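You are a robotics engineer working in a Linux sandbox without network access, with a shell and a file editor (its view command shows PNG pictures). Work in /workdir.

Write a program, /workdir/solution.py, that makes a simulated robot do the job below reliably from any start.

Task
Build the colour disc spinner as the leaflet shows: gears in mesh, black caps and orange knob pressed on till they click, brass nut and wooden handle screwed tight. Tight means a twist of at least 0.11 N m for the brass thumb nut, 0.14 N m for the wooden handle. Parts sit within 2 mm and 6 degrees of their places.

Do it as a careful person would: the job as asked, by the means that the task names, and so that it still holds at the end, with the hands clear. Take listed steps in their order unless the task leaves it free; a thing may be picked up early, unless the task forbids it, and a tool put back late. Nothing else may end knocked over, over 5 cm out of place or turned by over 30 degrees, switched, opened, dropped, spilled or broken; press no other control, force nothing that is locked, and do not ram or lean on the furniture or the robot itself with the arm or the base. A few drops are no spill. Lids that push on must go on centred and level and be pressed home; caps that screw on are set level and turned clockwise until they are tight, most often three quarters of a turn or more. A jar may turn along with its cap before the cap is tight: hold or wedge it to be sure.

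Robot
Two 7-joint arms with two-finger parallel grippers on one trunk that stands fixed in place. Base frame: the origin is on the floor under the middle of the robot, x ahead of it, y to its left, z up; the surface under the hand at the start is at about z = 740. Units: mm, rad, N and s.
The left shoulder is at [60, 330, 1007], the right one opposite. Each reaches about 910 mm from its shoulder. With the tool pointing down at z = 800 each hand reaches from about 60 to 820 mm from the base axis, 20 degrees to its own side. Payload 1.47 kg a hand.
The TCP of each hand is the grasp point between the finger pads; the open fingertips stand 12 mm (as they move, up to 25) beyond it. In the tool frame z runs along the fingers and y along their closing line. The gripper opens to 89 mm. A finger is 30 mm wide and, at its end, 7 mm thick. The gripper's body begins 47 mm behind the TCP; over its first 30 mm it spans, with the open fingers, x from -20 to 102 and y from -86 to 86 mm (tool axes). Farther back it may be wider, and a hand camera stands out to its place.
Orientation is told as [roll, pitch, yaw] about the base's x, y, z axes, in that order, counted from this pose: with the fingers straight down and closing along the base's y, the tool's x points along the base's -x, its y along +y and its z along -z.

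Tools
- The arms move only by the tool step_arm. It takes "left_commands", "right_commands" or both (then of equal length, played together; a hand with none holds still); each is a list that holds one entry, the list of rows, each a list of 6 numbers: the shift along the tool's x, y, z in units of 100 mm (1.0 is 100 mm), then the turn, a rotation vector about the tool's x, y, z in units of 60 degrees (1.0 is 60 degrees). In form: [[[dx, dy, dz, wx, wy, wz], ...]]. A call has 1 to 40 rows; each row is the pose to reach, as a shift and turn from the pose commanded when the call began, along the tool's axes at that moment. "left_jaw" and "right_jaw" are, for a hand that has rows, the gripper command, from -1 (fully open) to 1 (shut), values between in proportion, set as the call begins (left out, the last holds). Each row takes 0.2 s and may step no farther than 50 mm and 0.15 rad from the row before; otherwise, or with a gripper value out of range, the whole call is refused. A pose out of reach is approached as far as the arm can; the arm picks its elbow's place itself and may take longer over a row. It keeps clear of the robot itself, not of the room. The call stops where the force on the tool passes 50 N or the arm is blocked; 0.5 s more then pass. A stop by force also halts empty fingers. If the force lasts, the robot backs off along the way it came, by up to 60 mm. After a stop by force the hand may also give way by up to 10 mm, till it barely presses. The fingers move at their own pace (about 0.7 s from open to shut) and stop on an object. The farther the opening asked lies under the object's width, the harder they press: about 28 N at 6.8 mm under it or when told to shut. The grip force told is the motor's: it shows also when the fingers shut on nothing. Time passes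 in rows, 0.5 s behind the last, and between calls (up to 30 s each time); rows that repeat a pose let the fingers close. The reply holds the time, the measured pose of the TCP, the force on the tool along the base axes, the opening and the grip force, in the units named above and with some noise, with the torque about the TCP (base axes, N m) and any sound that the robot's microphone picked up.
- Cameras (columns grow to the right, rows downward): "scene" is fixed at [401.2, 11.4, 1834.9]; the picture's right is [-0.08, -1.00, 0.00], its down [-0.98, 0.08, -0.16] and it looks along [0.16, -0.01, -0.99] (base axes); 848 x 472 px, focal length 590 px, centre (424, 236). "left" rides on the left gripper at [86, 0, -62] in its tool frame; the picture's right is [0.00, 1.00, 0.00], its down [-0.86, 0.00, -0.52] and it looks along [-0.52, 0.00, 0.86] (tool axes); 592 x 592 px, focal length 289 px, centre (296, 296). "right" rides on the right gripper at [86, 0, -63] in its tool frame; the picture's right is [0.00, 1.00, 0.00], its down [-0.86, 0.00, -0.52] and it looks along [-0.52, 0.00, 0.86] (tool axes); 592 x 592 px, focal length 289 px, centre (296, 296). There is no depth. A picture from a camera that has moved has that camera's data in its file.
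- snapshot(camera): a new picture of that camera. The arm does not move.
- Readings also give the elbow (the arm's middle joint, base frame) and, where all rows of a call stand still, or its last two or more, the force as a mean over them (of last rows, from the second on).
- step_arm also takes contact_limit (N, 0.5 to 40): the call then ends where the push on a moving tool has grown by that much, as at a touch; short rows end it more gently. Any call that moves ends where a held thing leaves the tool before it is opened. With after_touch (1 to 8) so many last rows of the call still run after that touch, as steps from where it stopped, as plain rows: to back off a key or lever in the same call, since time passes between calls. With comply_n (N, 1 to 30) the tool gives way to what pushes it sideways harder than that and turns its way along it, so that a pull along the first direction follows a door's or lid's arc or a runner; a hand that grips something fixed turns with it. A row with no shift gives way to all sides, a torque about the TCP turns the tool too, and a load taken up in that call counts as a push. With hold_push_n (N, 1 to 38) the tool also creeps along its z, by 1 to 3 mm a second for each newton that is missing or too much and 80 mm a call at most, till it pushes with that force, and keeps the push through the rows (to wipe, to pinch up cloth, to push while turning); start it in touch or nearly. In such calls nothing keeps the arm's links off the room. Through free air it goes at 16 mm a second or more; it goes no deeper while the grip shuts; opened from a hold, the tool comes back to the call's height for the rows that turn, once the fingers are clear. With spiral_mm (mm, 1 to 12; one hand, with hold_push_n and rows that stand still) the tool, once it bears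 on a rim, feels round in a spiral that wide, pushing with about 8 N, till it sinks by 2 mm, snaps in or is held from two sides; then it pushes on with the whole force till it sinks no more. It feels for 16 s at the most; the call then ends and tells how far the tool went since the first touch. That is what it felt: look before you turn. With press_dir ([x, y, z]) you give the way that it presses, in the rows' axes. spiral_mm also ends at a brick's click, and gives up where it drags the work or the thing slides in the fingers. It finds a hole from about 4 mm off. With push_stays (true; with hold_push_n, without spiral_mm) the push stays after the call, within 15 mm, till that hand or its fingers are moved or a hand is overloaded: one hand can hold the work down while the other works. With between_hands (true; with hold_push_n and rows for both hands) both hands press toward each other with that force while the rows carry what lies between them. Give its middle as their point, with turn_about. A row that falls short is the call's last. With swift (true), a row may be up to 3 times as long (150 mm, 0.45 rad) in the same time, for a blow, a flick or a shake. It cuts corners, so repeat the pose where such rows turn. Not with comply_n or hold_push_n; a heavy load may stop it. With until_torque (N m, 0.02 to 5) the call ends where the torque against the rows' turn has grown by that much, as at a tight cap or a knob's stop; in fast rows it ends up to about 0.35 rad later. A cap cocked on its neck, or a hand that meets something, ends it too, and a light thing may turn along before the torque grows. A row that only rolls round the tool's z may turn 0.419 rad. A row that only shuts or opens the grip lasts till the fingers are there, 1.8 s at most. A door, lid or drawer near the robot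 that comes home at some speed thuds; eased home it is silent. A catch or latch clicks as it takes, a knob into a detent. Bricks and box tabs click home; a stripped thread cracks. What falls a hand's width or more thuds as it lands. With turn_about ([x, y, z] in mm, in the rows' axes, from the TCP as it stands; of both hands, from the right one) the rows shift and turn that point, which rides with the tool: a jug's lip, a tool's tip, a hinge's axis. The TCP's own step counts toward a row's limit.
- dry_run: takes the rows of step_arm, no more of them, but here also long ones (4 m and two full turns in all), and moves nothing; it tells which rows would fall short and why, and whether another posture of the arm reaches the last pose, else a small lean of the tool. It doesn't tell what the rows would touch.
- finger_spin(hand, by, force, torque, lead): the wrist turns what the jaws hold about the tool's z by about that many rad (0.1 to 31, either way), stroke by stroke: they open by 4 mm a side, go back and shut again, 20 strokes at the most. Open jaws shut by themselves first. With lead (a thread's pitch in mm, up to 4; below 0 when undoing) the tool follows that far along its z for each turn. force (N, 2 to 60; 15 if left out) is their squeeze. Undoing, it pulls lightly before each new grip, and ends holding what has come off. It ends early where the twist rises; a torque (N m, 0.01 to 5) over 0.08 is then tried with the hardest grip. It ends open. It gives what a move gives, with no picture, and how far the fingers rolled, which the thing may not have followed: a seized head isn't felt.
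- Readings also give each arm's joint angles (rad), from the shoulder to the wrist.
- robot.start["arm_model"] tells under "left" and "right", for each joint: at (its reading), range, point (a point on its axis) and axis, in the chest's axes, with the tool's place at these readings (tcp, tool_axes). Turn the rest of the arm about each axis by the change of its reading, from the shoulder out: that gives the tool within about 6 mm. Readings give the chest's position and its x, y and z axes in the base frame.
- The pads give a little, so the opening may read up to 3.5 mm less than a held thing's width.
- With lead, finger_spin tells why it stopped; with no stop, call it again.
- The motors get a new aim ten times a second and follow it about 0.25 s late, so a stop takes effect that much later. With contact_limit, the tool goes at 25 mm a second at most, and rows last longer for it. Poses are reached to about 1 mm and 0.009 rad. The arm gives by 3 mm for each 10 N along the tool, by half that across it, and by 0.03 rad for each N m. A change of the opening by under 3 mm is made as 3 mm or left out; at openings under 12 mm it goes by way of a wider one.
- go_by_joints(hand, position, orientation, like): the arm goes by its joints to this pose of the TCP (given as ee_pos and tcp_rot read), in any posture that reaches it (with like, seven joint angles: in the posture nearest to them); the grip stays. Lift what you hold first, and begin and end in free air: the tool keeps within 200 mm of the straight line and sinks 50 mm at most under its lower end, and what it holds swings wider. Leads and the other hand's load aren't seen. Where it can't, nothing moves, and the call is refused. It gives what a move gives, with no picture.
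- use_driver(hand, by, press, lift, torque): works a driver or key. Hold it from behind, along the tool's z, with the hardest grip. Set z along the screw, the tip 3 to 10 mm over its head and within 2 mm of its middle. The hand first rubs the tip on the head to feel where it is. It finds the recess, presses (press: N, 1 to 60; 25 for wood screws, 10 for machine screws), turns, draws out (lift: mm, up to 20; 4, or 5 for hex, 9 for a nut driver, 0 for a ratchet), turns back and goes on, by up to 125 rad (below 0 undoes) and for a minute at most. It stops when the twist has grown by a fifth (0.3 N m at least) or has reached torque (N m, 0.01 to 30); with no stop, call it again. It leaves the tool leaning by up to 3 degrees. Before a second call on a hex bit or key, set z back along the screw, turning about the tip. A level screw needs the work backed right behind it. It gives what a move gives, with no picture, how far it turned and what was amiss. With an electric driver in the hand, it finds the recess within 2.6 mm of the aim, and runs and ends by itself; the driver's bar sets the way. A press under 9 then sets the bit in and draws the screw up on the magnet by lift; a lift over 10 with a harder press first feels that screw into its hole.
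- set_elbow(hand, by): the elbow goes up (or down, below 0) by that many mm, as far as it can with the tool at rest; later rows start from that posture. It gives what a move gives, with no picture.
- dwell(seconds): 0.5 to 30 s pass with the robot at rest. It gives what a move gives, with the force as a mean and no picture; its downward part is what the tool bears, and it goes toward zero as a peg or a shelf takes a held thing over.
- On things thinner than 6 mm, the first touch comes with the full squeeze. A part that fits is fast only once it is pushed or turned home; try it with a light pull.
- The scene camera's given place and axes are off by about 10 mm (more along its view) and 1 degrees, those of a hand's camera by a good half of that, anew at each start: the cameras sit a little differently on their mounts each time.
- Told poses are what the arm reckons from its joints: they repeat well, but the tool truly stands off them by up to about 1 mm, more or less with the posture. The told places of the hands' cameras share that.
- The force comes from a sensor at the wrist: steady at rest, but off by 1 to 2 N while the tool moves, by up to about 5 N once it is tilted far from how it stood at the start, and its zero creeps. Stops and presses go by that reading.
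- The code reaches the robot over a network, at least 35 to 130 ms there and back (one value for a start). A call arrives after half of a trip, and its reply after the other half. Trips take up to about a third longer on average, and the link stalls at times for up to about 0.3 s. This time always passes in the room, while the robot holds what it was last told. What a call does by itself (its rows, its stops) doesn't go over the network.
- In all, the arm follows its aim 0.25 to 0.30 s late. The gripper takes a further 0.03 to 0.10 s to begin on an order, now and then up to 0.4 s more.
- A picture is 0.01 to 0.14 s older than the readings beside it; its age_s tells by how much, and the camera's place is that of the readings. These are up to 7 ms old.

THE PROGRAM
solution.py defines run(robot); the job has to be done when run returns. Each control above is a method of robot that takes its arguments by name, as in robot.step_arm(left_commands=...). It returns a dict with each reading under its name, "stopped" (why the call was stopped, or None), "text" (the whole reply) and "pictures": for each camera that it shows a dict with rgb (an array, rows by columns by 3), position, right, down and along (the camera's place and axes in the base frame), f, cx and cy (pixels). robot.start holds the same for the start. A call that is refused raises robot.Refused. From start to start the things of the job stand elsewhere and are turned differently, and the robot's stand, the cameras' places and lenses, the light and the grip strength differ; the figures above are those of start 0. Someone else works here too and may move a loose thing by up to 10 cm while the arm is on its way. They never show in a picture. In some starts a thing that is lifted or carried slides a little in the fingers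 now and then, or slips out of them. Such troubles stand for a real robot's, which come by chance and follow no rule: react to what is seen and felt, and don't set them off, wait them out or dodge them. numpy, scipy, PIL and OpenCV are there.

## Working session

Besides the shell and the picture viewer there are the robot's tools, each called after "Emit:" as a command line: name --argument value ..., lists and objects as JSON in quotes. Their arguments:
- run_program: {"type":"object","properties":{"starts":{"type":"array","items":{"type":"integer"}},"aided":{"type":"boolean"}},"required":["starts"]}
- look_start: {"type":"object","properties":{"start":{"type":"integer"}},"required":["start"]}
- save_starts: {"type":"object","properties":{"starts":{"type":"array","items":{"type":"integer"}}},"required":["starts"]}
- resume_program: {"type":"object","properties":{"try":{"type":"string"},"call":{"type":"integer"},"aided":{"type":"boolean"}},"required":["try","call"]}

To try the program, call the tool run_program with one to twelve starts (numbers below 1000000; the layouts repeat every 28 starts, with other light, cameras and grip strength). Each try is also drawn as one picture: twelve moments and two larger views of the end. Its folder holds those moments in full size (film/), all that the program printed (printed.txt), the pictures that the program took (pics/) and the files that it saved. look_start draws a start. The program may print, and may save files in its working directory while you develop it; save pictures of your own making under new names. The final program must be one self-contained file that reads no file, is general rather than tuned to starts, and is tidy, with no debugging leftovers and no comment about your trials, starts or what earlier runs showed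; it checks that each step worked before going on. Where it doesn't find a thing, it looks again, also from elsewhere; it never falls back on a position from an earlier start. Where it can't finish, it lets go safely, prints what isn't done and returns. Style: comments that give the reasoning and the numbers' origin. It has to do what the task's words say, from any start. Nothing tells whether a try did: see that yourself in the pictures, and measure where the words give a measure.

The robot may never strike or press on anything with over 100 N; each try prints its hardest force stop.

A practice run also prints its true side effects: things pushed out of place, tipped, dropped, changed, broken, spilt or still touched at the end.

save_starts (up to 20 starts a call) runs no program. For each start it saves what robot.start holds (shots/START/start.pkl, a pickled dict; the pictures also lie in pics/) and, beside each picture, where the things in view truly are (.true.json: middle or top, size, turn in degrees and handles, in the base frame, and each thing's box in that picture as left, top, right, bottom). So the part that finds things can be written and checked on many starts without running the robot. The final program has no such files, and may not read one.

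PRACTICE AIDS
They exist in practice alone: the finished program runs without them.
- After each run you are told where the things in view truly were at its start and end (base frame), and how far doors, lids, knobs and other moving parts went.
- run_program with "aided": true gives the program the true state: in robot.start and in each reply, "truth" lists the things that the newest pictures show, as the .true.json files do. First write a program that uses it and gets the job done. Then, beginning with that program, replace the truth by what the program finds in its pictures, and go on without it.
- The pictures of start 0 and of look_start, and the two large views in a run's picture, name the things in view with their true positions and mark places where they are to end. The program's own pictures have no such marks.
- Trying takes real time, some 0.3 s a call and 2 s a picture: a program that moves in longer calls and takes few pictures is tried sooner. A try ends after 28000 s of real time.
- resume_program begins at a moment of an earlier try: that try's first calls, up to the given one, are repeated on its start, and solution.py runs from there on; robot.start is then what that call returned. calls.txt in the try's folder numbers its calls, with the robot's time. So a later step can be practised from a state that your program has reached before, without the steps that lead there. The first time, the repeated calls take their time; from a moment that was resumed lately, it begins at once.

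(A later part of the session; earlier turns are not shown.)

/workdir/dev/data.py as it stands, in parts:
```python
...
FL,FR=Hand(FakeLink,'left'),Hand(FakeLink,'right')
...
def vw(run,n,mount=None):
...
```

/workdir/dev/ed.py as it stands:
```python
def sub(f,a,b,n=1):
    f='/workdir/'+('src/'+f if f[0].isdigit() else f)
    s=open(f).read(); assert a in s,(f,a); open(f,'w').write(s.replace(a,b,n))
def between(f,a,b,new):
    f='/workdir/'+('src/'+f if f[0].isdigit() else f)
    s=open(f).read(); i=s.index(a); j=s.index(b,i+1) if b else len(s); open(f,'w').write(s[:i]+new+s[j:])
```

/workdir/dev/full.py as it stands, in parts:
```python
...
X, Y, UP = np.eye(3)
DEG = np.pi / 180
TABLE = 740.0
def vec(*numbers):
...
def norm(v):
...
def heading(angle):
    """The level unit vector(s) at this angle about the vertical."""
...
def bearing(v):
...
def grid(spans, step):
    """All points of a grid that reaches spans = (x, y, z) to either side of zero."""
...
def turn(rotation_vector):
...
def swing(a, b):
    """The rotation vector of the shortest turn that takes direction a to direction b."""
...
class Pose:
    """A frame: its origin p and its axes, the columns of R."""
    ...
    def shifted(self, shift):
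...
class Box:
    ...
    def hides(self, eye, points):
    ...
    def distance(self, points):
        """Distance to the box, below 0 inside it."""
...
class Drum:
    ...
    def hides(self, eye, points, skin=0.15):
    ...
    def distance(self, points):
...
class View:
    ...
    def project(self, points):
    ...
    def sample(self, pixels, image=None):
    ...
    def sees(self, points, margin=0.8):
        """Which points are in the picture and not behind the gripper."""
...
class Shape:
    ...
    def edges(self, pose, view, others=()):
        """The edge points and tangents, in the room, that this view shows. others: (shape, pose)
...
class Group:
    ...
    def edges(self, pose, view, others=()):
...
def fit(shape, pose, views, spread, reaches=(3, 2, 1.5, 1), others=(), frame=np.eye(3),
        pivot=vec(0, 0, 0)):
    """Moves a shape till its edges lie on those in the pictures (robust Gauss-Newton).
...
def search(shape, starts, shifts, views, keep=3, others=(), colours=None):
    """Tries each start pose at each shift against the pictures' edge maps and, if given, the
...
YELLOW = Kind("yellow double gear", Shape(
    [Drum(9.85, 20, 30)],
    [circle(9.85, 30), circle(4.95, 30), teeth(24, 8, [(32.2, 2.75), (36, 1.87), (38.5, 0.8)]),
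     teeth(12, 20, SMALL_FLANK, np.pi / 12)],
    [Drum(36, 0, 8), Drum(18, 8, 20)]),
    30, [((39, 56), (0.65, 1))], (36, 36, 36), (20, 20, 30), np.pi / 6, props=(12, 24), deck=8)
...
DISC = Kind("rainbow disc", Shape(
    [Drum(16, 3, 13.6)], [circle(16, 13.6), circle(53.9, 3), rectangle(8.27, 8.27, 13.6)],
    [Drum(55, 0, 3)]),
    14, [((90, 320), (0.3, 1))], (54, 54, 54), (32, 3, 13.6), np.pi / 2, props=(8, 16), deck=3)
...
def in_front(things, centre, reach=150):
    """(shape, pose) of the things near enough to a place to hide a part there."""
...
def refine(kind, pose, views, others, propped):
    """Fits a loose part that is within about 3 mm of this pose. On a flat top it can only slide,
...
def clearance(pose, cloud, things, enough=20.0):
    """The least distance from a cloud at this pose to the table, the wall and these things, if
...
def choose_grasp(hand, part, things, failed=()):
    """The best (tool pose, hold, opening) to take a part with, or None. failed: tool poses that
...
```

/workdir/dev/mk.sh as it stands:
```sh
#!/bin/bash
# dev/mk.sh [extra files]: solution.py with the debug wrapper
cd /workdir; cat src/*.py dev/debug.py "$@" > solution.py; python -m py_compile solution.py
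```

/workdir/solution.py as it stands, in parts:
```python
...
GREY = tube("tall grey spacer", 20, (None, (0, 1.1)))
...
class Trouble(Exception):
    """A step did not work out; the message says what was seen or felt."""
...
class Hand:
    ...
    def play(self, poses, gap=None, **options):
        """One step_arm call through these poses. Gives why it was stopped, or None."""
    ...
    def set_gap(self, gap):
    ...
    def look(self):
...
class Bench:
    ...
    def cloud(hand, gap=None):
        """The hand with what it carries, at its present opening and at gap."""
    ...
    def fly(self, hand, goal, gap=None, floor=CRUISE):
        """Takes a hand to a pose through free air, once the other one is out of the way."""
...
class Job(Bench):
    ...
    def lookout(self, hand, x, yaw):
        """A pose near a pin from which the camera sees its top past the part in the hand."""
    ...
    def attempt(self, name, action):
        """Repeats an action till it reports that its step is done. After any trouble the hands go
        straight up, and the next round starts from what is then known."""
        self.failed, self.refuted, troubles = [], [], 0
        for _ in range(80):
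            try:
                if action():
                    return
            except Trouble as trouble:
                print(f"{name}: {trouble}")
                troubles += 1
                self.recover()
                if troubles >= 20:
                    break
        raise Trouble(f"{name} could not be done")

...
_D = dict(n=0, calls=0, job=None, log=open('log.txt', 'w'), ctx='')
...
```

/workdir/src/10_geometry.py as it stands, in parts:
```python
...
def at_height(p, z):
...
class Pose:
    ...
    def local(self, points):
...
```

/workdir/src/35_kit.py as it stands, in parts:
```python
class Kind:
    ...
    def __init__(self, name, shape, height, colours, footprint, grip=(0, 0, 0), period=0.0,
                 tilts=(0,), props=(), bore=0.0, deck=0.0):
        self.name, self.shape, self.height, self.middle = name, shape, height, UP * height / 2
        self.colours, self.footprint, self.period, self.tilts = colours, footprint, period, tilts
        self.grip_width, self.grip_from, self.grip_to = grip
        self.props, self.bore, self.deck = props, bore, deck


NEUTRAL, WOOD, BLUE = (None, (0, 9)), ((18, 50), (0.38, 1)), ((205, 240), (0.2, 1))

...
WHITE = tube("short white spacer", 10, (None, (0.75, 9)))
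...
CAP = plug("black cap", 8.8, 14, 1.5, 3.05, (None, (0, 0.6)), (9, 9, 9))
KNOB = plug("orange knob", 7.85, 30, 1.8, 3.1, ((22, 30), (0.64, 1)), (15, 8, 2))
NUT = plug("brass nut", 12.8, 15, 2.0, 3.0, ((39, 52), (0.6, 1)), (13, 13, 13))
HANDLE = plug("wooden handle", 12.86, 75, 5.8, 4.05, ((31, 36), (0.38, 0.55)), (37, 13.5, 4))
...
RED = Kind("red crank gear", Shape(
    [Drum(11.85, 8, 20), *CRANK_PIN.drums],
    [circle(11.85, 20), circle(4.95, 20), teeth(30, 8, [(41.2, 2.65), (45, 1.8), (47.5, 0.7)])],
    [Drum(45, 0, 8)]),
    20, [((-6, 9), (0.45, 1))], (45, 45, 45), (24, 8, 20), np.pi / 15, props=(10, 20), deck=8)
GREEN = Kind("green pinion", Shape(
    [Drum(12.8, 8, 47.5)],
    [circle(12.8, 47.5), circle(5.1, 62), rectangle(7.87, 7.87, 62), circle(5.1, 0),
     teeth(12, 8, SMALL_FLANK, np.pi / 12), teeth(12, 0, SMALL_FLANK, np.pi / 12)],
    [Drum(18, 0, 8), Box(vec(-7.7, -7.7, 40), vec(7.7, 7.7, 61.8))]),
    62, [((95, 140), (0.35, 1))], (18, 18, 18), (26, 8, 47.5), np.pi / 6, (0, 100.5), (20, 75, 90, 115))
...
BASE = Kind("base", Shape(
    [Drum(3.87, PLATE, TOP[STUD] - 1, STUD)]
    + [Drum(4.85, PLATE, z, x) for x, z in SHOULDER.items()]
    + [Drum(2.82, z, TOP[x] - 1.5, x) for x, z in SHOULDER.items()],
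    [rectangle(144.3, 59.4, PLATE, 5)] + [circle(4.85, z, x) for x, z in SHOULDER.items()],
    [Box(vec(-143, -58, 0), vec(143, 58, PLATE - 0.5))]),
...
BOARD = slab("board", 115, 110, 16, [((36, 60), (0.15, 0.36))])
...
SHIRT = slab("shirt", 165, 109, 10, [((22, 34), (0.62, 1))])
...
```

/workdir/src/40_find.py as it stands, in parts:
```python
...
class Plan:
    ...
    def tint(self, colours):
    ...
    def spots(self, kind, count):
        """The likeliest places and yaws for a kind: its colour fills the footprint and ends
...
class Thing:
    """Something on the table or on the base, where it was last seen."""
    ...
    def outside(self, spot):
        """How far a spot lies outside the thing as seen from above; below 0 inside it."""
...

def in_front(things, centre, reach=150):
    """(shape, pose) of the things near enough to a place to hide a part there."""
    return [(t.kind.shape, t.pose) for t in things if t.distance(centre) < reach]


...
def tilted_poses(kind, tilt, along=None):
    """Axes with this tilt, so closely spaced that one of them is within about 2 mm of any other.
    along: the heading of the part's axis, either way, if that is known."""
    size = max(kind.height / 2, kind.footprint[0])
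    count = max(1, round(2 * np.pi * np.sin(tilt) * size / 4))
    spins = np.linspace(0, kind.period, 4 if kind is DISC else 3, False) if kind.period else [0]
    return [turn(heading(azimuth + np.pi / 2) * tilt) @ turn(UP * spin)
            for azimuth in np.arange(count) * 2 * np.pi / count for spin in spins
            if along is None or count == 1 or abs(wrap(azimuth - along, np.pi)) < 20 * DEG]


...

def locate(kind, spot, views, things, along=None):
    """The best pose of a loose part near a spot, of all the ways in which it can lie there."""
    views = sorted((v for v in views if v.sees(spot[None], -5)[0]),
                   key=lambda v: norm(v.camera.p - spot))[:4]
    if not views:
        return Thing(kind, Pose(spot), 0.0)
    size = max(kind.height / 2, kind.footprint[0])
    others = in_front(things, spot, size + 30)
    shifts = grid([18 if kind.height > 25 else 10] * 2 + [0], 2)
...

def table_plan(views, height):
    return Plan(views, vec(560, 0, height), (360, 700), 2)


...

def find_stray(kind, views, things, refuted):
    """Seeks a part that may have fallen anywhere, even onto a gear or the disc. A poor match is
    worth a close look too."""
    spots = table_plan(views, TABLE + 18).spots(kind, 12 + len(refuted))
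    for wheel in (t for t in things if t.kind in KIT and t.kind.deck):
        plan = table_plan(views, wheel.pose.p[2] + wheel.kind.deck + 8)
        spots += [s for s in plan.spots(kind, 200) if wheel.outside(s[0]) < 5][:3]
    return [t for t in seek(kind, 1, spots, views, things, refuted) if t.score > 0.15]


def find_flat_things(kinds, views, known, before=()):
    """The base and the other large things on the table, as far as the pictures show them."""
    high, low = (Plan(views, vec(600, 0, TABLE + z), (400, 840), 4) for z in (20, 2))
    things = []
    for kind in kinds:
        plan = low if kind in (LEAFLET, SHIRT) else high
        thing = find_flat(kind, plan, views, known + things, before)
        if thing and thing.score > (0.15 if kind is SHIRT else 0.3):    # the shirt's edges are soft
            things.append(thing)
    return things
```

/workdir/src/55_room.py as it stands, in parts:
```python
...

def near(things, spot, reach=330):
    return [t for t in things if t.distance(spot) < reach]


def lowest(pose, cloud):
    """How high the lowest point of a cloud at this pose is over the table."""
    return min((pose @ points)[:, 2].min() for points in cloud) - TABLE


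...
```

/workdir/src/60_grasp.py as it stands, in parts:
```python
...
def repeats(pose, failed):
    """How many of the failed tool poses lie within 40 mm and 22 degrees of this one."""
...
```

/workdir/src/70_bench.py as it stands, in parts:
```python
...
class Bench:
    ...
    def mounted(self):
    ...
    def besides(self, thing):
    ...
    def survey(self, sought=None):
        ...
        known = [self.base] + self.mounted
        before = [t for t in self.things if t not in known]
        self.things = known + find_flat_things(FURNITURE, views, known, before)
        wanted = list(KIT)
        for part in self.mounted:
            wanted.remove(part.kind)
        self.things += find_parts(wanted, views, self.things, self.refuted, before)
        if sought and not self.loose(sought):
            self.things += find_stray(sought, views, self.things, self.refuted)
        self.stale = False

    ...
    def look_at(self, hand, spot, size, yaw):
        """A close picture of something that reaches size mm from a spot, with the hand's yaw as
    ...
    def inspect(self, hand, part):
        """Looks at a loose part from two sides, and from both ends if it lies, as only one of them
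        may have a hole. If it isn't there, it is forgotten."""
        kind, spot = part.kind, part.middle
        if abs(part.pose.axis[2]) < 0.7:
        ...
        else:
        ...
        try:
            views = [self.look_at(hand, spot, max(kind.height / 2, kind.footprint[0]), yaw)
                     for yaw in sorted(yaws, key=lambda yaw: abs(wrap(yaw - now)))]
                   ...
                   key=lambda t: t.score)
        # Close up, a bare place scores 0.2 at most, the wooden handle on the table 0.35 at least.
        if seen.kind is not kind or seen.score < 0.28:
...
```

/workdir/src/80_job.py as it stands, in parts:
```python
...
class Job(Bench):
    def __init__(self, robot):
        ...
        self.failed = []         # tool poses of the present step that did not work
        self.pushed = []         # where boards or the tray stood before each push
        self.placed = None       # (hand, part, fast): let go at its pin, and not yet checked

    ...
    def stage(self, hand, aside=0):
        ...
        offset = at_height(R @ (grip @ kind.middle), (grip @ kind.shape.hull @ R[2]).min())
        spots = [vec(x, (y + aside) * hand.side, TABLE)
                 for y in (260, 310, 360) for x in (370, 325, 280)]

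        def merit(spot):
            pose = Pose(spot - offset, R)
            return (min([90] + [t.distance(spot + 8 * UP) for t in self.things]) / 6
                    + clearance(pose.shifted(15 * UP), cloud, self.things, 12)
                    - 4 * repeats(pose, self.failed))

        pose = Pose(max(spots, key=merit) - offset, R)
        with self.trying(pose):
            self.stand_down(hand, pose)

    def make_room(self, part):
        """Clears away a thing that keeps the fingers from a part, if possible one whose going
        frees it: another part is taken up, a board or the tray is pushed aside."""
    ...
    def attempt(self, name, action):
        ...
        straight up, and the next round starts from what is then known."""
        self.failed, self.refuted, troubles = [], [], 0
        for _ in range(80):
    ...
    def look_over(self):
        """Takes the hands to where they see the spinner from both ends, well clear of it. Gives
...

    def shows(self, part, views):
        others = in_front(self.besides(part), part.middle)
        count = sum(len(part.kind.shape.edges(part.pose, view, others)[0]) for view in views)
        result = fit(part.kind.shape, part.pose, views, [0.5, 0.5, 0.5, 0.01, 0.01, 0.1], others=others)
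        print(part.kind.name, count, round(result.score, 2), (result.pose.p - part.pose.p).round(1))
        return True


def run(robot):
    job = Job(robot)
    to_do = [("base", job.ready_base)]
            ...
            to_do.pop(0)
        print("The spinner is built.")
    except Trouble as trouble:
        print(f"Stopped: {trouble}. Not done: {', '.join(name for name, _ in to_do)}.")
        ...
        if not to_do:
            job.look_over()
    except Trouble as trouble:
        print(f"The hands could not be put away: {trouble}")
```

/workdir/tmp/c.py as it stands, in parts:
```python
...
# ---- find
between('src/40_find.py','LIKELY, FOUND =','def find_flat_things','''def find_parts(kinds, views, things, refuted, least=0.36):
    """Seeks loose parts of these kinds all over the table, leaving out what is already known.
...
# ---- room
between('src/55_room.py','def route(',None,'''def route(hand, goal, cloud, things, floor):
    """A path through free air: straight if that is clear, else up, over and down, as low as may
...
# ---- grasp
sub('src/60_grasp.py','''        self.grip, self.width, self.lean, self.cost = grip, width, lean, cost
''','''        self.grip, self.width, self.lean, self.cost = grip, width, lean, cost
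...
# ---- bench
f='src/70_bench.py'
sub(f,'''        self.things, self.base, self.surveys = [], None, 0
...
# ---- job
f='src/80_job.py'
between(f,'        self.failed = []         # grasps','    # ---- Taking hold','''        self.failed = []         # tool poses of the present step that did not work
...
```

```bash
cd /workdir; cat src/10_geometry.py; sed -n 1,175p src/20_camera.py
```

```text
from contextlib import contextmanager, suppress
from functools import cache, cached_property, partial
from itertools import product

import cv2
import numpy as np
from scipy import ndimage
from scipy.spatial.transform import Rotation

# ---------------------------------------------------------------------------------------------
# Geometry. Lengths are in mm; angles are in rad unless a name or a comment says degrees.
# ---------------------------------------------------------------------------------------------

X, Y, UP = np.eye(3)
DEG = np.pi / 180
TABLE = 740.0


def vec(*numbers):
    return np.array(numbers, float)


def norm(v):
    return np.linalg.norm(v, axis=-1)


def unit(v):
    return v / np.maximum(norm(v), 1e-12)[..., None]


def flat(v):
    return v * vec(1, 1, 0)


def at_height(p, z):
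    return vec(p[0], p[1], z)


def heading(angle):
    """The level unit vector(s) at this angle about the vertical."""
    return np.stack([np.cos(angle), np.sin(angle), np.zeros_like(angle)], -1)


def bearing(v):
    return np.arctan2(v[1], v[0])


def wrap(angle, period=2 * np.pi):
    return (angle + period / 2) % period - period / 2


def grid(spans, step):
    """All points of a grid that reaches spans = (x, y, z) to either side of zero."""
    ticks = [np.arange(-round(s / step), round(s / step) + 1) * step for s in spans]
    return np.stack(np.meshgrid(*ticks), -1).reshape(-1, 3)


def turn(rotation_vector):
    return cv2.Rodrigues(np.asarray(rotation_vector, float))[0]


def turn_vector(R):
    return Rotation.from_matrix(R).as_rotvec()


def angle_between(a, b):
    return np.arccos(np.clip(unit(a) @ unit(b), -1, 1))


def swing(a, b):
    """The rotation vector of the shortest turn that takes direction a to direction b."""
    axis = np.cross(a, b)
    if norm(axis) < 1e-9:
        axis = np.cross(a, X if abs(a[0]) < 0.9 else Y)
    return unit(axis) * angle_between(a, b)


class Pose:
    """A frame: its origin p and its axes, the columns of R."""

    def __init__(self, p, R=np.eye(3)):
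        self.p, self.R = np.array(p, float), np.array(R, float)

    def __matmul__(self, other):
        if isinstance(other, Pose):
            return Pose(self @ other.p, self.R @ other.R)
        return np.asarray(other, float) @ self.R.T + self.p

    def inverse(self):
        return Pose(-self.p @ self.R, self.R.T)

    def local(self, points):
        return (points - self.p) @ self.R

    def shifted(self, shift):
        return Pose(self.p + shift, self.R)

    def turned(self, rotation_vector, about=None):
        Q, about = turn(rotation_vector), self.p if about is None else about
        return Pose(about + Q @ (self.p - about), Q @ self.R)

    @property
    def axis(self):
        return self.R[:, 2]

    @property
    def yaw(self):
        return bearing(self.R[:, 0])

    @property
    def tilt(self):
        return angle_between(self.axis, UP)


# ---------------------------------------------------------------------------------------------
# The gripper's shape and the hand cameras
# ---------------------------------------------------------------------------------------------

WIDE = 88.8                      # the full opening
DOWN = np.diag([-1.0, 1.0, -1.0])  # tool axes at roll = pitch = yaw = 0
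LOOK = 31.05 * DEG               # the camera's line of sight leans this far toward the fingers
MOUNT = Pose([86, 0, -62.5], np.array([[0, -np.cos(LOOK), -np.sin(LOOK)], [1, 0, 0],
                                       [0, -np.sin(LOOK), np.cos(LOOK)]]))


def pad_end(gap):
    """How far the pads reach beyond the TCP. Each finger swings on 55 mm links, which gives the
    stated 12 mm (open) to 25 mm (nearly shut); the metal stands 0.8 mm beyond the pad."""
    return -30.67 + np.sqrt(55 ** 2 - (gap / 2 - 8.8) ** 2)


class Box:
    def __init__(self, low, high):
        self.low, self.high = np.minimum(low, high), np.maximum(low, high)

    def hides(self, eye, points):
        ray = points - eye + 1e-9
        a, b = (self.low - eye) / ray, (self.high - eye) / ray
        return np.maximum(np.minimum(a, b).max(-1), 0) < np.minimum(np.maximum(a, b).min(-1), 1)

    def distance(self, points):
        """Distance to the box, below 0 inside it."""
        d = np.maximum(self.low - points, points - self.high)
        return norm(np.maximum(d, 0)) + np.minimum(d.max(-1), 0)


class Drum:
    """An upright cylinder of radius r from z0 to z1, with its axis at (x, 0)."""

    def __init__(self, r, z0, z1, x=0.0):
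        self.r, self.z0, self.z1, self.x = r, z0, z1, x

    def hides(self, eye, points, skin=0.15):
        ray, e = points - eye + 1e-9, eye[:2] - (self.x, 0)
        a, b = (ray[:, :2] ** 2).sum(1), ray[:, :2] @ e
        root = np.sqrt(np.maximum(b * b - a * (e @ e - (self.r - skin) ** 2), 0))
        s, t = (self.z0 + skin - eye[2]) / ray[:, 2], (self.z1 - skin - eye[2]) / ray[:, 2]
        enter = np.maximum(np.maximum((-b - root) / a, np.minimum(s, t)), 0)
        return enter < np.minimum(np.minimum((-b + root) / a, np.maximum(s, t)), 1)

    def distance(self, points):
        d = np.stack([np.hypot(points[..., 0] - self.x, points[..., 1]) - self.r,
                      np.maximum(self.z0 - points[..., 2], points[..., 2] - self.z1)], -1)
        return norm(np.maximum(d, 0)) + np.minimum(d.max(-1), 0)


def gripper_boxes(gap):
    """The gripper in its own frame, as measured in the other hand's pictures. One stack of
    boxes: the finger, the rib on its back, its joint and its links for each side, then the body."""
    end, y = pad_end(gap) + 0.8, gap / 2
    side = np.array([[(-16, y, end), (16, y + 7.5, end - 36)],
                     [(-9, y + 7, end - 7), (9, y + 14, end - 36)],
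                     [(-18, y, end - 36), (18, y + 26, end - 56)],
                     [(-18, min(y, 10), end - 50), (18, min(y + 50, 86), -47)]])
    corners = np.r_[side, side * (1, -1, 1), [[(-38, -50, -47), (38, 50, -160)]]]
    return Box(corners[:, 0], corners[:, 1])


class View:
    """One picture of a hand's camera, with the tool's pose and opening when it was taken."""

    def __init__(self, picture, tool, gap, mount, gains=1.0):
        self.rgb = cv2.GaussianBlur(np.asarray(picture["rgb"], np.float32), (0, 0), 0.7)
        burnt = np.clip((self.rgb.min(2, keepdims=True) - 225) / 25, 0, 1)  # white has no cast
        self.rgb *= gains + (1 - gains) * burnt
        self.f, self.centre = picture["f"], vec(picture["cx"], picture["cy"]) - 0.5
        self.tool, self.gap, self.camera = tool, gap, tool @ mount
        self.gripper, self.last_tint = gripper_boxes(gap), (None, None)

    def project(self, points):
        c = self.camera.local(points)
        return c[..., :2] / np.maximum(c[..., 2:], 1.0) * self.f + self.centre

    def rays(self, pixels):
        d = (np.asarray(pixels, float) - self.centre) / self.f
        return np.concatenate([d, np.ones_like(d[..., :1])], -1) @ self.camera.R.T

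    def ground(self, pixels, z):
        """Where the pixels' rays meet the level plane at height z."""
        ray = self.rays(pixels)
        return self.camera.p + ray * ((z - self.camera.p[2]) / np.minimum(ray[..., 2:], -1e-3))

    def sample(self, pixels, image=None):
        image = self.rgb if image is None else image
        spots = np.asarray(pixels, np.float32).reshape(-1, 2)
        count = len(spots)
        spots = np.resize(spots, (count // 512 + 1, 512, 2))    # remap wants them as a picture
        out = cv2.remap(image, spots, None, cv2.INTER_LINEAR, borderMode=cv2.BORDER_REPLICATE)
        return out.reshape((-1,) + image.shape[2:])[:count].reshape(pixels.shape[:-1]
                                                                    + image.shape[2:])

    def sees(self, points, margin=0.8):
        """Which points are in the picture and not behind the gripper."""
        ok = (np.abs(self.project(points) - self.centre) < self.centre - 4).all(-1)
        eye, local = self.tool.local(self.camera.p), self.tool.local(points)
        boxes = Box(self.gripper.low - margin, self.gripper.high + margin)
        return ok & ~boxes.hides(eye, local[:, None]).any(1)

    def across(self, points, tangents):
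        """The pixels of edge points, the edges' normals in the picture, and how many pixels the
        points go along these normals per mm of shift in the room."""
        pixels = self.project(points)
        along = self.project(points + 0.01 * tangents) - pixels
        normals = unit(along[:, ::-1] * (1, -1))
        c = self.camera.local(points)
        slope = np.c_[normals, -(normals * c[:, :2]).sum(1) / c[:, 2]] * self.f / c[:, 2:]
        return pixels, normals, slope @ self.camera.R.T

    def find_edges(self, pixels, normals, reach, brighter=False):
        """Looks along the normals for the colour step nearest to each pixel, up to reach pixels
        off. Gives its offset and its steepness (grey levels a pixel; 0 where there is none).
        With brighter, only steps from dark to bright count."""
        s = np.arange(-np.ceil(reach) - 1.5, np.ceil(reach) + 1.6, 0.5)
        line = self.sample(pixels[:, None] + normals[:, None] * s[:, None])
        step, s = line[:, 2:] - line[:, :-2], s[1:-1]
        slope = np.maximum(step.mean(-1), 0) if brighter else norm(step) / np.sqrt(3)
        middle = slope[:, 2:-2]
        peak = (middle >= slope[:, 1:-3]) & (middle >= slope[:, 3:-1])
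        worth = peak * np.sqrt(middle) * np.exp(-0.5 * (s[2:-2] / reach) ** 2)
        rows, k = np.arange(len(pixels)), worth.argmax(1) + 2
        top = slope[rows, k]
        around = np.maximum(slope[rows[:, None], k[:, None] + np.arange(-2, 3)]
                            - 0.6 * top[:, None], 1e-6)
        offset = s[k] + around @ np.arange(-1, 1.1, 0.5) / around.sum(1)
        return offset, top * (worth.max(1) > 0)

    @cached_property
    def open_pixels(self):
        """1 for the pixels that show the room, 0 for those that show the gripper."""
        size = len(self.rgb)
        pixels = np.stack(np.meshgrid(*[np.arange(1.5, size, 4)] * 2), -1).reshape(-1, 2)
        seen = self.sees(self.camera.p + 300 * self.rays(pixels), 1.5).reshape(size // 4, -1)
        return cv2.resize(seen.astype(np.float32), (size, size))

    @cached_property
    def edge_maps(self):
        return np.int8(np.rint(100 * edge_maps(self.rgb)))          # in per cent, to save memory

    def indices(self, points, shifts):
        """The numbers of the pixels that show these points, one row for each shift of them."""
        c, s = np.float32(self.camera.local(points)).T, np.float32(shifts @ self.camera.R).T
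        scale, size = np.float32(self.f) / np.maximum(c[2] + s[2, :, None], 1), len(self.rgb)
        u, v = (np.clip((c[i] + s[i, :, None]) * scale + np.float32(self.centre[i] + 0.5),
                        0, size - 1).astype(np.int32) for i in (0, 1))
        return v * size + u

    def edge_support(self, points, tangents, shifts):
        """For each shift of these edge points, the sum of the edge maps under them."""
        normals = self.across(points, tangents)[1]
        channel = np.rint(np.arctan2(normals[:, 1], normals[:, 0]) * 8 / np.pi).astype(int) % 8
        return self.edge_maps.take(self.indices(points, shifts) * 8 + channel).sum(1) / 100

    def tint(self, colours):
        if self.last_tint[0] is not colours:
            self.last_tint = colours, likeness(self.rgb, colours)
        return self.last_tint[1]


def clearness(slope):
    """0 for the steepness of a picture's grain (under 1.5 grey levels a pixel), 1 for an edge."""
    return np.clip((slope - 1.5) / 5, 0, 1)


def edge_maps(image):
    """For each pixel and each of 8 directions: whether an edge with that normal runs within
    about 1.5 pixels. Clutter, which has edges of all directions, counts for little."""
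    gx, gy = (cv2.Sobel(image, cv2.CV_32F, *d, scale=1 / 8).reshape(*image.shape[:2], -1)
```

```bash
cd /workdir; cat > tmp/e.py <<'E'
from ed import *
sub('60_grasp.py','','')
sub('80_job.py','''        spots = [vec(x, (y + aside) * hand.side, TABLE)
                 for y in (260, 310, 360) for x in (370, 325, 280)]

        def merit(spot):
            pose = Pose(spot - offset, R)
            return (min([90] + [t.distance(spot + 8 * UP) for t in self.things]) / 6
                    + clearance(pose.shifted(15 * UP), cloud, self.things, 12)
                    - 4 * repeats(pose, self.failed))

        pose = Pose(max(spots, key=merit) - offset, R)
''','''        spots = [vec(x, (y + aside) * hand.side, TABLE)
                 for y in (260, 310, 360) for x in (370, 325, 280)]
        # To stand a lying part up, the hand needs room for its camera beyond the part's top.
        room = 155 if abs(R[2] @ grip.axis) < 0.7 else 90

        def merit(spot):
            pose = Pose(spot - offset, R)
            return (min([room] + [t.distance(spot + 8 * UP) for t in self.things]) / 6
                    + clearance(pose.shifted(15 * UP), cloud, self.things, 12)
                    - 4 * repeats(pose, self.failed)
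                    - 4 * sum(norm(spot - used) < 1 for used in self.staged[2:]))

        self.staged.append(max(spots, key=merit))
        pose = Pose(self.staged[-1] - offset, R)
''')
sub('80_job.py','''        self.pushed = [] ''','''        self.staged = []         # where it set parts down; after three times, others are tried
        self.pushed = [] ''')
sub('80_job.py','self.failed, self.refuted, troubles = [], [], 0','self.failed, self.refuted, self.staged, troubles = [], [], [], 0')
E
dev/py tmp/e.py; grep -n "self.failed = " src/80_job.py
cat > tmp/tb.py <<'E'
from data import *
def sphere(count):
    z=np.linspace(-1,1,count)[:,None]
    return heading(2.4*np.arange(count))*np.sqrt(1-z*z)+z*UP
def tumbled(kind,spot,views,others):
    size=max(kind.height/2,kind.footprint[0])
    def poses(middle,axes,spins):
        Rs=[turn(swing(UP,a))@turn(UP*s) for a in axes for s in spins]
        return [Pose(middle-R@kind.middle,R) for R in Rs]
    reach=max(size/2,12)
    t=time.time()
    rough=search(kind.shape,poses(spot,sphere(150),[0]),grid([reach]*3,reach/4),views,4,others,kind.colours)
    print('t',time.time()-t,[(p@kind.middle,round(p.tilt/DEG)) for p in rough])
    axes=sphere(2000); out=[]
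    spins=np.linspace(0,kind.period,4 if kind is DISC else 3,False) if kind.period else [0]
    for p in rough:
        out+=search(kind.shape,poses(p@kind.middle,axes[axes@p.axis>np.cos(11*DEG)],spins),grid([reach/4]*3,reach/12),views,2,others,kind.colours)
    print('t',time.time()-t)
    return [refine(kind,p,views,others,True) for p in out]
run='023_start24'
for ns in ((81,82),(96,97),(202,203),range(83,96)):
    V=[vw(run,n) for n in ns]; v=V[-1]
    print([x.ctx for x in V])
    q=[q for x in V for q in x.truth if 'yellow' in q['name']][0]; print(q)
    T=[t for t in v.things if t.kind is not YELLOW]
    spot=np.array(q['centre'])+(10,-8,-12)
    V=sorted((v for v in V if v.sees(spot[None],-5)[0]),key=lambda v:norm(v.camera.p-spot))[:4]
    for t in tumbled(YELLOW,spot,V,in_front(T,spot,70)): print(t.middle,round(t.pose.tilt/DEG),round(bearing(t.pose.axis)/DEG),round(t.score,2))
E
dev/py tmp/tb.py
```

```text
32:        self.failed = []         # tool poses of the present step that did not work
['inspect', 'inspect']
{'name': 'yellow double gear', 'centre': [397.0, 95.0, 803.0], 'size': [77.0, 77.0, 30.0], 'yaw': 4.0, 'tilt': 69, 'foot_top_z': [757.0, 850.0]}
t 0.9740829467773438 [(array([398. ,  96. , 804.5]), 72), (array([398. ,  96. , 804.5]), 66), (array([398. ,  96. , 804.5]), 54), (array([398. ,  96. , 804.5]), 83)]
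t 1.9681198596954346
[397.13  94.88 803.93] 69 28 0.72
[397.12  94.89 803.94] 69 28 0.72
[397.13  94.88 803.93] 69 28 0.72
[397.15  94.88 803.96] 69 28 0.72
[397.16  94.88 803.94] 69 28 0.73
[397.13  94.88 803.8 ] 69 28 0.67
[397.12  94.89 803.94] 69 28 0.72
[397.13  94.88 803.95] 69 28 0.72
['inspect', 'inspect']
{'name': 'yellow double gear', 'centre': [397.0, 95.0, 803.0], 'size': [77.0, 77.0, 30.0], 'yaw': 4.0, 'tilt': 69, 'foot_top_z': [757.0, 850.0]}
t 0.9957449436187744 [(array([398. ,  91.5, 804.5]), 72), (array([398. ,  96. , 804.5]), 54), (array([393.5,  96. , 804.5]), 66), (array([398. ,  96. , 804.5]), 83)]
t 2.066190719604492
[397.28  94.71 804.11] 69 28 0.72
[397.3   94.71 804.16] 69 28 0.72
[397.3   94.71 804.16] 69 28 0.72
[396.23  94.89 806.39] 65 28 0.5
[397.29  94.71 804.14] 69 28 0.72
[397.29  94.7  804.13] 69 28 0.72
[397.29  94.71 804.11] 69 28 0.72
[397.28  94.71 804.13] 69 28 0.72
['inspect', 'inspect']
{'name': 'yellow double gear', 'centre': [397.0, 95.0, 803.0], 'size': [77.0, 77.0, 30.0], 'yaw': 4.0, 'tilt': 69, 'foot_top_z': [757.0, 850.0]}
t 0.9776067733764648 [(array([398. ,  96. , 804.5]), 72), (array([398. ,  96. , 804.5]), 66), (array([398. ,  96. , 804.5]), 83), (array([398. ,  96. , 804.5]), 54)]
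t 1.9452471733093262
[397.18  94.86 803.91] 69 28 0.68
[397.18  94.86 803.97] 69 28 0.69
[397.18  94.86 803.91] 69 28 0.68
[397.18  94.85 803.95] 69 28 0.69
[397.17  94.86 803.9 ] 69 28 0.68
[397.17  94.86 803.92] 69 28 0.69
[397.18  94.86 803.97] 69 28 0.69
[397.15  94.86 803.73] 69 28 0.65
['survey', 'survey', 'survey', 'survey', 'survey', 'survey', 'survey', 'survey', 'survey', 'survey', 'survey', 'survey', 'survey']
{'name': 'yellow double gear', 'centre': [397.0, 95.0, 803.0], 'size': [77.0, 77.0, 30.0], 'yaw': 4.0, 'tilt': 69, 'foot_top_z': [757.0, 850.0]}
t 1.650970220565796 [(array([393.5,  96. , 800. ]), 66), (array([398. ,  96. , 804.5]), 72), (array([393.5,  91.5, 804.5]), 54), (array([393.5,  96. , 800. ]), 83)]
t 3.633312940597534
[396.3   95.   803.97] 70 27 0.71
[396.24  94.95 803.69] 70 27 0.71
[396.3   95.   803.97] 70 27 0.71
[396.57  94.9  804.25] 70 27 0.7
[396.38  95.05 804.23] 69 27 0.71
[396.16  94.72 804.45] 68 27 0.65
[396.57  94.9  804.25] 70 27 0.7
[396.21  94.86 803.3 ] 70 27 0.71
```

```bash
cd /workdir; cat > tmp/e.py <<'E'
from ed import *
between('40_find.py','def locate(','def table_plan','''def tumbled_poses(kind, spot, views, others):
    """The likeliest poses for a part near a spot that may lean any way and at any height. Of 150
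    axes all round, one is within 11 degrees of its own; around the best, finer ones are tried."""
    def best(middle, axes, spins, reach, keep):
        starts = [Pose(middle - R @ kind.middle, R) for axis in axes for spin in spins
                  for R in [turn(swing(UP, axis)) @ turn(UP * spin)]]
        return search(kind.shape, starts, grid([reach] * 3, reach / 4), views, keep, others,
                      kind.colours)

    reach, fine = max(0.6 * kind.size, 12), sphere(2000)
    return [pose for rough in best(spot, sphere(150), [0], reach, 4)
            for pose in best(rough @ kind.middle, fine[fine @ rough.axis > np.cos(11 * DEG)],
                             kind.spins, reach / 4, 1)]


def locate(kind, spot, views, things, along=None, tumbled=False):
    """The best pose of a loose part near a spot, of all the ways in which it can lie there.
    tumbled: it may also have fallen among other things. So much freedom lets chance edges fit
    better, which is taken off the score."""
    views = sorted((v for v in views if v.sees(spot[None], -5)[0]),
                   key=lambda v: norm(v.camera.p - spot))[:4]
    if not views:
        return Thing(kind, Pose(spot), 0.0)
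    others = in_front(things, spot, kind.size + 30)

    def judged(pose, propped, doubt=0.0, floor=None):
        """A part can neither stick in another thing nor hang in the air beside its support."""
        part = refine(kind, pose, views, others, propped)
        hull = part.pose @ kind.shape.hull
        sunk = -min([0, hull[:, 2].min() - TABLE] + [
            t.distance(hull).min() for t in near(things, spot, 2 * kind.size)
            if t.kind is not SHIRT])
        afloat = floor is not None and floor.outside(part.middle) > 2
        part.score -= doubt + 0.04 * max(sunk - 2, 0) + 0.2 * afloat
        return part

    shifts = grid([18 if kind.height > 25 else 10] * 2 + [0], 2)
    floors = {t.pose.p[2] + t.kind.deck: t for t in things if t.kind.deck and t.outside(spot) < 15}
    if all(t.outside(spot) > -15 for t in things if t.kind in (BOARD, BASE)):
        floors[TABLE] = None
    ways = [(tilt, level, 0, False) for tilt in kind.tilts for level in floors]
    if any(abs(t.outside(spot)) < kind.size + 5 for t in things):
        ways += [(tilt, min(floors), rise, True) for tilt in kind.props for rise in (0, 5)]
    found = []
    for tilt, level, rise, propped in ways:
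        starts = [Pose(at_height(spot - R @ kind.middle,
                                 level + rise - (kind.shape.hull @ R[2]).min()), R)
                  for R in tilted_poses(kind, tilt * DEG, along)]
        found += [judged(pose, propped, floor=floors[level] if level > TABLE + 6 else None)
                  for pose in search(kind.shape, starts, shifts, views, 2, others, kind.colours)]
    if tumbled and max(t.score for t in found) < 0.55:
        found += [judged(pose, True, 0.05) for pose in tumbled_poses(kind, spot, views, others)]
    return max(found, key=lambda t: t.score)


def seek(kind, count, spots, views, things, refuted, tumbled=False):
    """The best finds of so many parts of a kind at these (spot, yaw), which are tried in turn till
    there are enough good ones. refuted: finds that a close look didn't bear out; they come last."""
    tried = []
    for spot, yaw in spots:
        part = locate(kind, spot, views, things, yaw if kind is HANDLE else None, tumbled)
        part.score -= sum(0.15 for t in refuted
                          if t.kind is kind and norm(t.middle - part.middle) < 15)
        twins = [t for t in tried if norm(t.middle - part.middle) < 12]
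        if all(t.score < part.score for t in twins):
            tried = [t for t in tried if t not in twins] + [part]
        if sum(t.score > 0.52 for t in tried) >= count:
            break
    return sorted(tried, key=lambda t: -t.score)[:count]


''')
between('40_find.py','def find_stray(','def find_flat_things','''def coloured_spots(kind, views, things, middle):
    """Places in the space over and around the base, best first, that show a kind's colour from
    all sides. A line of sight that a known thing blocks has no say."""
    step = max(kind.footprint[1] / 6, 4)
    cells = grid((140, 210, 50), step)
    points, shape = middle + 55 * UP + cells, [len(np.unique(cells[:, i])) for i in (1, 0, 2)]
    things = near(things, middle, 250)
    free = np.all([t.distance(points) > 1 for t in things], 0)
    votes, count = np.zeros(len(points)), np.ones(len(points))
    for view in views:
        seen = np.flatnonzero(free & (np.abs(view.project(points) - view.centre) < 290).all(1))
        seen = seen[view.sample(view.project(points[seen]), view.open_pixels) > 0.5]
        for t in things:
            seen = seen[~t.kind.shape.hides(t.pose.local(view.camera.p), t.pose.local(points[seen]))]
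        votes[seen] += view.sample(view.project(points[seen]), view.tint(kind.colours))
        count[seen] += 1
    share, blur = ((votes / count) ** 2).reshape(shape), kind.size / step / 2
    score = ndimage.gaussian_filter(share, blur) - ndimage.gaussian_filter(share, 2 * blur)
    peaks = (score == ndimage.maximum_filter(score, int(4 * blur) | 1)).ravel() & free
    return points[peaks][np.argsort(-score.ravel()[peaks])]


def find_stray(kind, views, things, refuted, base):
    """Seeks a part that may have fallen anywhere, even among the gears. A poor match is worth a
    close look too."""
    more = len(refuted)
    on_table = table_plan(views, TABLE + 18).spots(kind, 12 + more)
    near_base = [(p, None) for p in coloured_spots(kind, views, things, base.pose.p)[:4 + more]]
    finds = (seek(kind, 1, on_table, views, things, refuted)
             + seek(kind, 1, near_base + on_table[:2], views, things, refuted, True))
    return [t for t in sorted(finds, key=lambda t: -t.score)[:1] if t.score > 0.15]


''')
sub('40_find.py','''    size = max(kind.height / 2, kind.footprint[0])
    count = max(1, round(2 * np.pi * np.sin(tilt) * size / 4))
    spins = np.linspace(0, kind.period, 4 if kind is DISC else 3, False) if kind.period else [0]
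''','''    count = max(1, round(2 * np.pi * np.sin(tilt) * kind.size / 4))
''')
sub('40_find.py','for spin in spins\n            if along','for spin in kind.spins\n            if along')
sub('35_kit.py','''        self.props, self.bore, self.deck = props, bore, deck
''','''        self.props, self.bore, self.deck = props, bore, deck
        self.size = max(height / 2, footprint[0])     # how far it reaches from its middle
        self.spins = np.linspace(0, period, 4 if period > 1 else 3, False) if period else [0]
''')
between('55_room.py','def near(','def lowest','')
sub('40_find.py','def in_front(','''def near(things, spot, reach=330):
    return [t for t in things if t.distance(spot) < reach]


def in_front(''')
sub('40_find.py','for t in things if t.distance(centre) < reach]','for t in near(things, centre, reach)]')
sub('10_geometry.py','def turn(rotation_vector)','''def sphere(count):
    """So many directions, spread evenly all round (a spiral of golden angles)."""
    z = np.linspace(-1, 1, count)[:, None]
    return heading(2.4 * np.arange(count)) * np.sqrt(1 - z * z) + z * UP


def turn(rotation_vector)''')
sub('70_bench.py','find_stray(sought, views, self.things, self.refuted)','find_stray(sought, views, self.things, self.refuted, self.base)')
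sub('70_bench.py','self.look_at(hand, spot, max(kind.height / 2, kind.footprint[0]), yaw)','self.look_at(hand, spot, kind.size, yaw)')
sub('70_bench.py','''        # Close up, a bare''','''        if seen.score < 0.4 or part.propped or self.base.outside(spot) < kind.size:
            seen = max(seen, locate(kind, spot, views, others, tumbled=True), key=lambda t: t.score)
        # Close up, a bare''')
between('80_job.py','    def shows(self','def run(','''    def shows(self, part, views):
        """Whether a part is where it was mounted. Parts in view score 0.3 or more; two of the
        spacers are hidden under their gears."""
        shape, others = part.kind.shape, in_front(self.besides(part), part.middle)
        in_view = sum(len(shape.edges(part.pose, view, others)[0]) for view in views) > 40
        spread = [0.5, 0.5, 0.5, 0.01, 0.01, 0.1]
        return not in_view or fit(shape, part.pose, views, spread, others=others).score > 0.2


''')
sub('80_job.py','''        print("The spinner is built.")
''','')
sub('80_job.py','''            job.look_over()
''','''            unseen = ", ".join(part.kind.name for part in job.look_over())
            print(f"Not to be seen in its place: {unseen}." if unseen else "The spinner is built.")
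''')
E
dev/py tmp/e.py
cat > tmp/tb.py <<'E'
from data import *
run='023_start24'
V=[vw(run,n) for n in range(83,96)]; v=V[-1]
T=[t for t in v.things if t.kind is not YELLOW]
base=T[0]
t=time.time();print(coloured_spots(YELLOW,V,T,base.pose.p)[:4],time.time()-t)
for K in (CAP,NUT,KNOB,WHITE,DISC,RED,GREEN):
    t=time.time();print(K.name,coloured_spots(K,V,T,base.pose.p)[:2],time.time()-t)
t=time.time();f=find_stray(YELLOW,V,T,[],base)[0];print(f.middle,f.score,f.pose.tilt/DEG,time.time()-t)
for h in(FL,FR):
    g=choose_grasp(h,f,T+[f]); print(g and (g[0].p,g[0].axis,g[1].cost,g[1].lean,g[1].grip.p,g[2]))
E
dev/py tmp/tb.py
```

```text
[[ 386.9    95.51  800.85]
 [ 374.9  -138.49  842.85]
 [ 254.9  -102.49  746.85]
 [ 368.9  -150.49  746.85]] 0.7002766132354736
black cap [[408.9   99.51 766.85]
 [428.9   67.51 754.85]] 0.8276333808898926
brass nut [[392.9   83.51 770.85]
 [368.9  103.51 770.85]] 0.8058531284332275
orange knob [[ 384.9  -128.49  822.85]
 [ 408.9  -124.49  842.85]] 0.8148267269134521
short white spacer [[380.9   23.51 778.85]
 [292.9   -4.49 822.85]] 0.7650587558746338
rainbow disc [[404.9   -9.49 794.85]
 [359.9  134.51 803.85]] 0.15513277053833008
red crank gear [[481.4  112.01 832.35]
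 [376.4   22.01 809.85]] 0.1979351043701172
green pinion [[ 228.9  -208.49  746.85]
 [ 228.9  -208.49  750.85]] 0.8165068626403809
[396.36  95.05 804.02] 0.6658474500844376 69.52060852136678 20.95693302154541
(array([416.53, 105.45, 828.45]), array([ 0.01,  0.  , -1.  ]), np.float64(15.964451800548083), np.float64(-1.2217304763960306), array([-36.99,   0.  ,  29.37]), 34)
(array([416.53, 105.45, 828.45]), array([ 0.01,  0.  , -1.  ]), np.float64(15.964451800548083), np.float64(-1.2217304763960306), array([-36.99,   0.  ,  29.37]), 34)
```

```bash
cd /workdir; cat > dev/x_drop.py <<'E'

# ======== DEV ONLY: lets go of parts over the assembly, to practise finding them ========
_rng = np.random.default_rng(int(_time.time() * 1000) % 2**31)
_todo = [k for k, p in ((WHITE, .3), (GREY, .2), (YELLOW, .6), (GREEN, .6), (RED, .7), (CAP, .8), (KNOB, .7), (DISC, .8), (NUT, .8)) if _rng.random() < p]
_aim = Job.aim_at
def aim_at(self, hand, x, yaw):
    kind = hand.part.kind
    if kind in _todo:
        _todo.remove(kind)
        pose = self.lookout(hand, x, yaw).shifted(vec(_rng.uniform(-10, 50), _rng.uniform(-40, 40), 0))
        while clearance(pose, self.cloud(hand, hand.hold.width + 14), self.things, 12) < 12:
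            pose = pose.shifted(5 * UP)
        self.fly(hand, pose)
        hand.set_gap(hand.hold.width + 14)
        hand.play([hand.aim] * 5)
        hand.part, self.stale = None, True
        hand.look()
        raise Trouble(f"TEST DROP at {pose.p.round()} -> " + str([(q['centre'], q['tilt']) for q in _D['truth'] if kind.name.split()[-1 - (kind in (WHITE, GREY)) - 2 * (kind in (YELLOW, RED))] in q['name'] and 'board' not in q['name']]))
    return _aim(self, hand, x, yaw)
Job.aim_at = aim_at
E
dev/mk.sh dev/x_drop.py; sed -i 's/if troubles >= 20:/if troubles >= 7:/; s/for _ in range(80):/for _ in range(35):/' solution.py; grep -n "troubles >= " solution.py
```

```text
2114:                if troubles >= 7:
```

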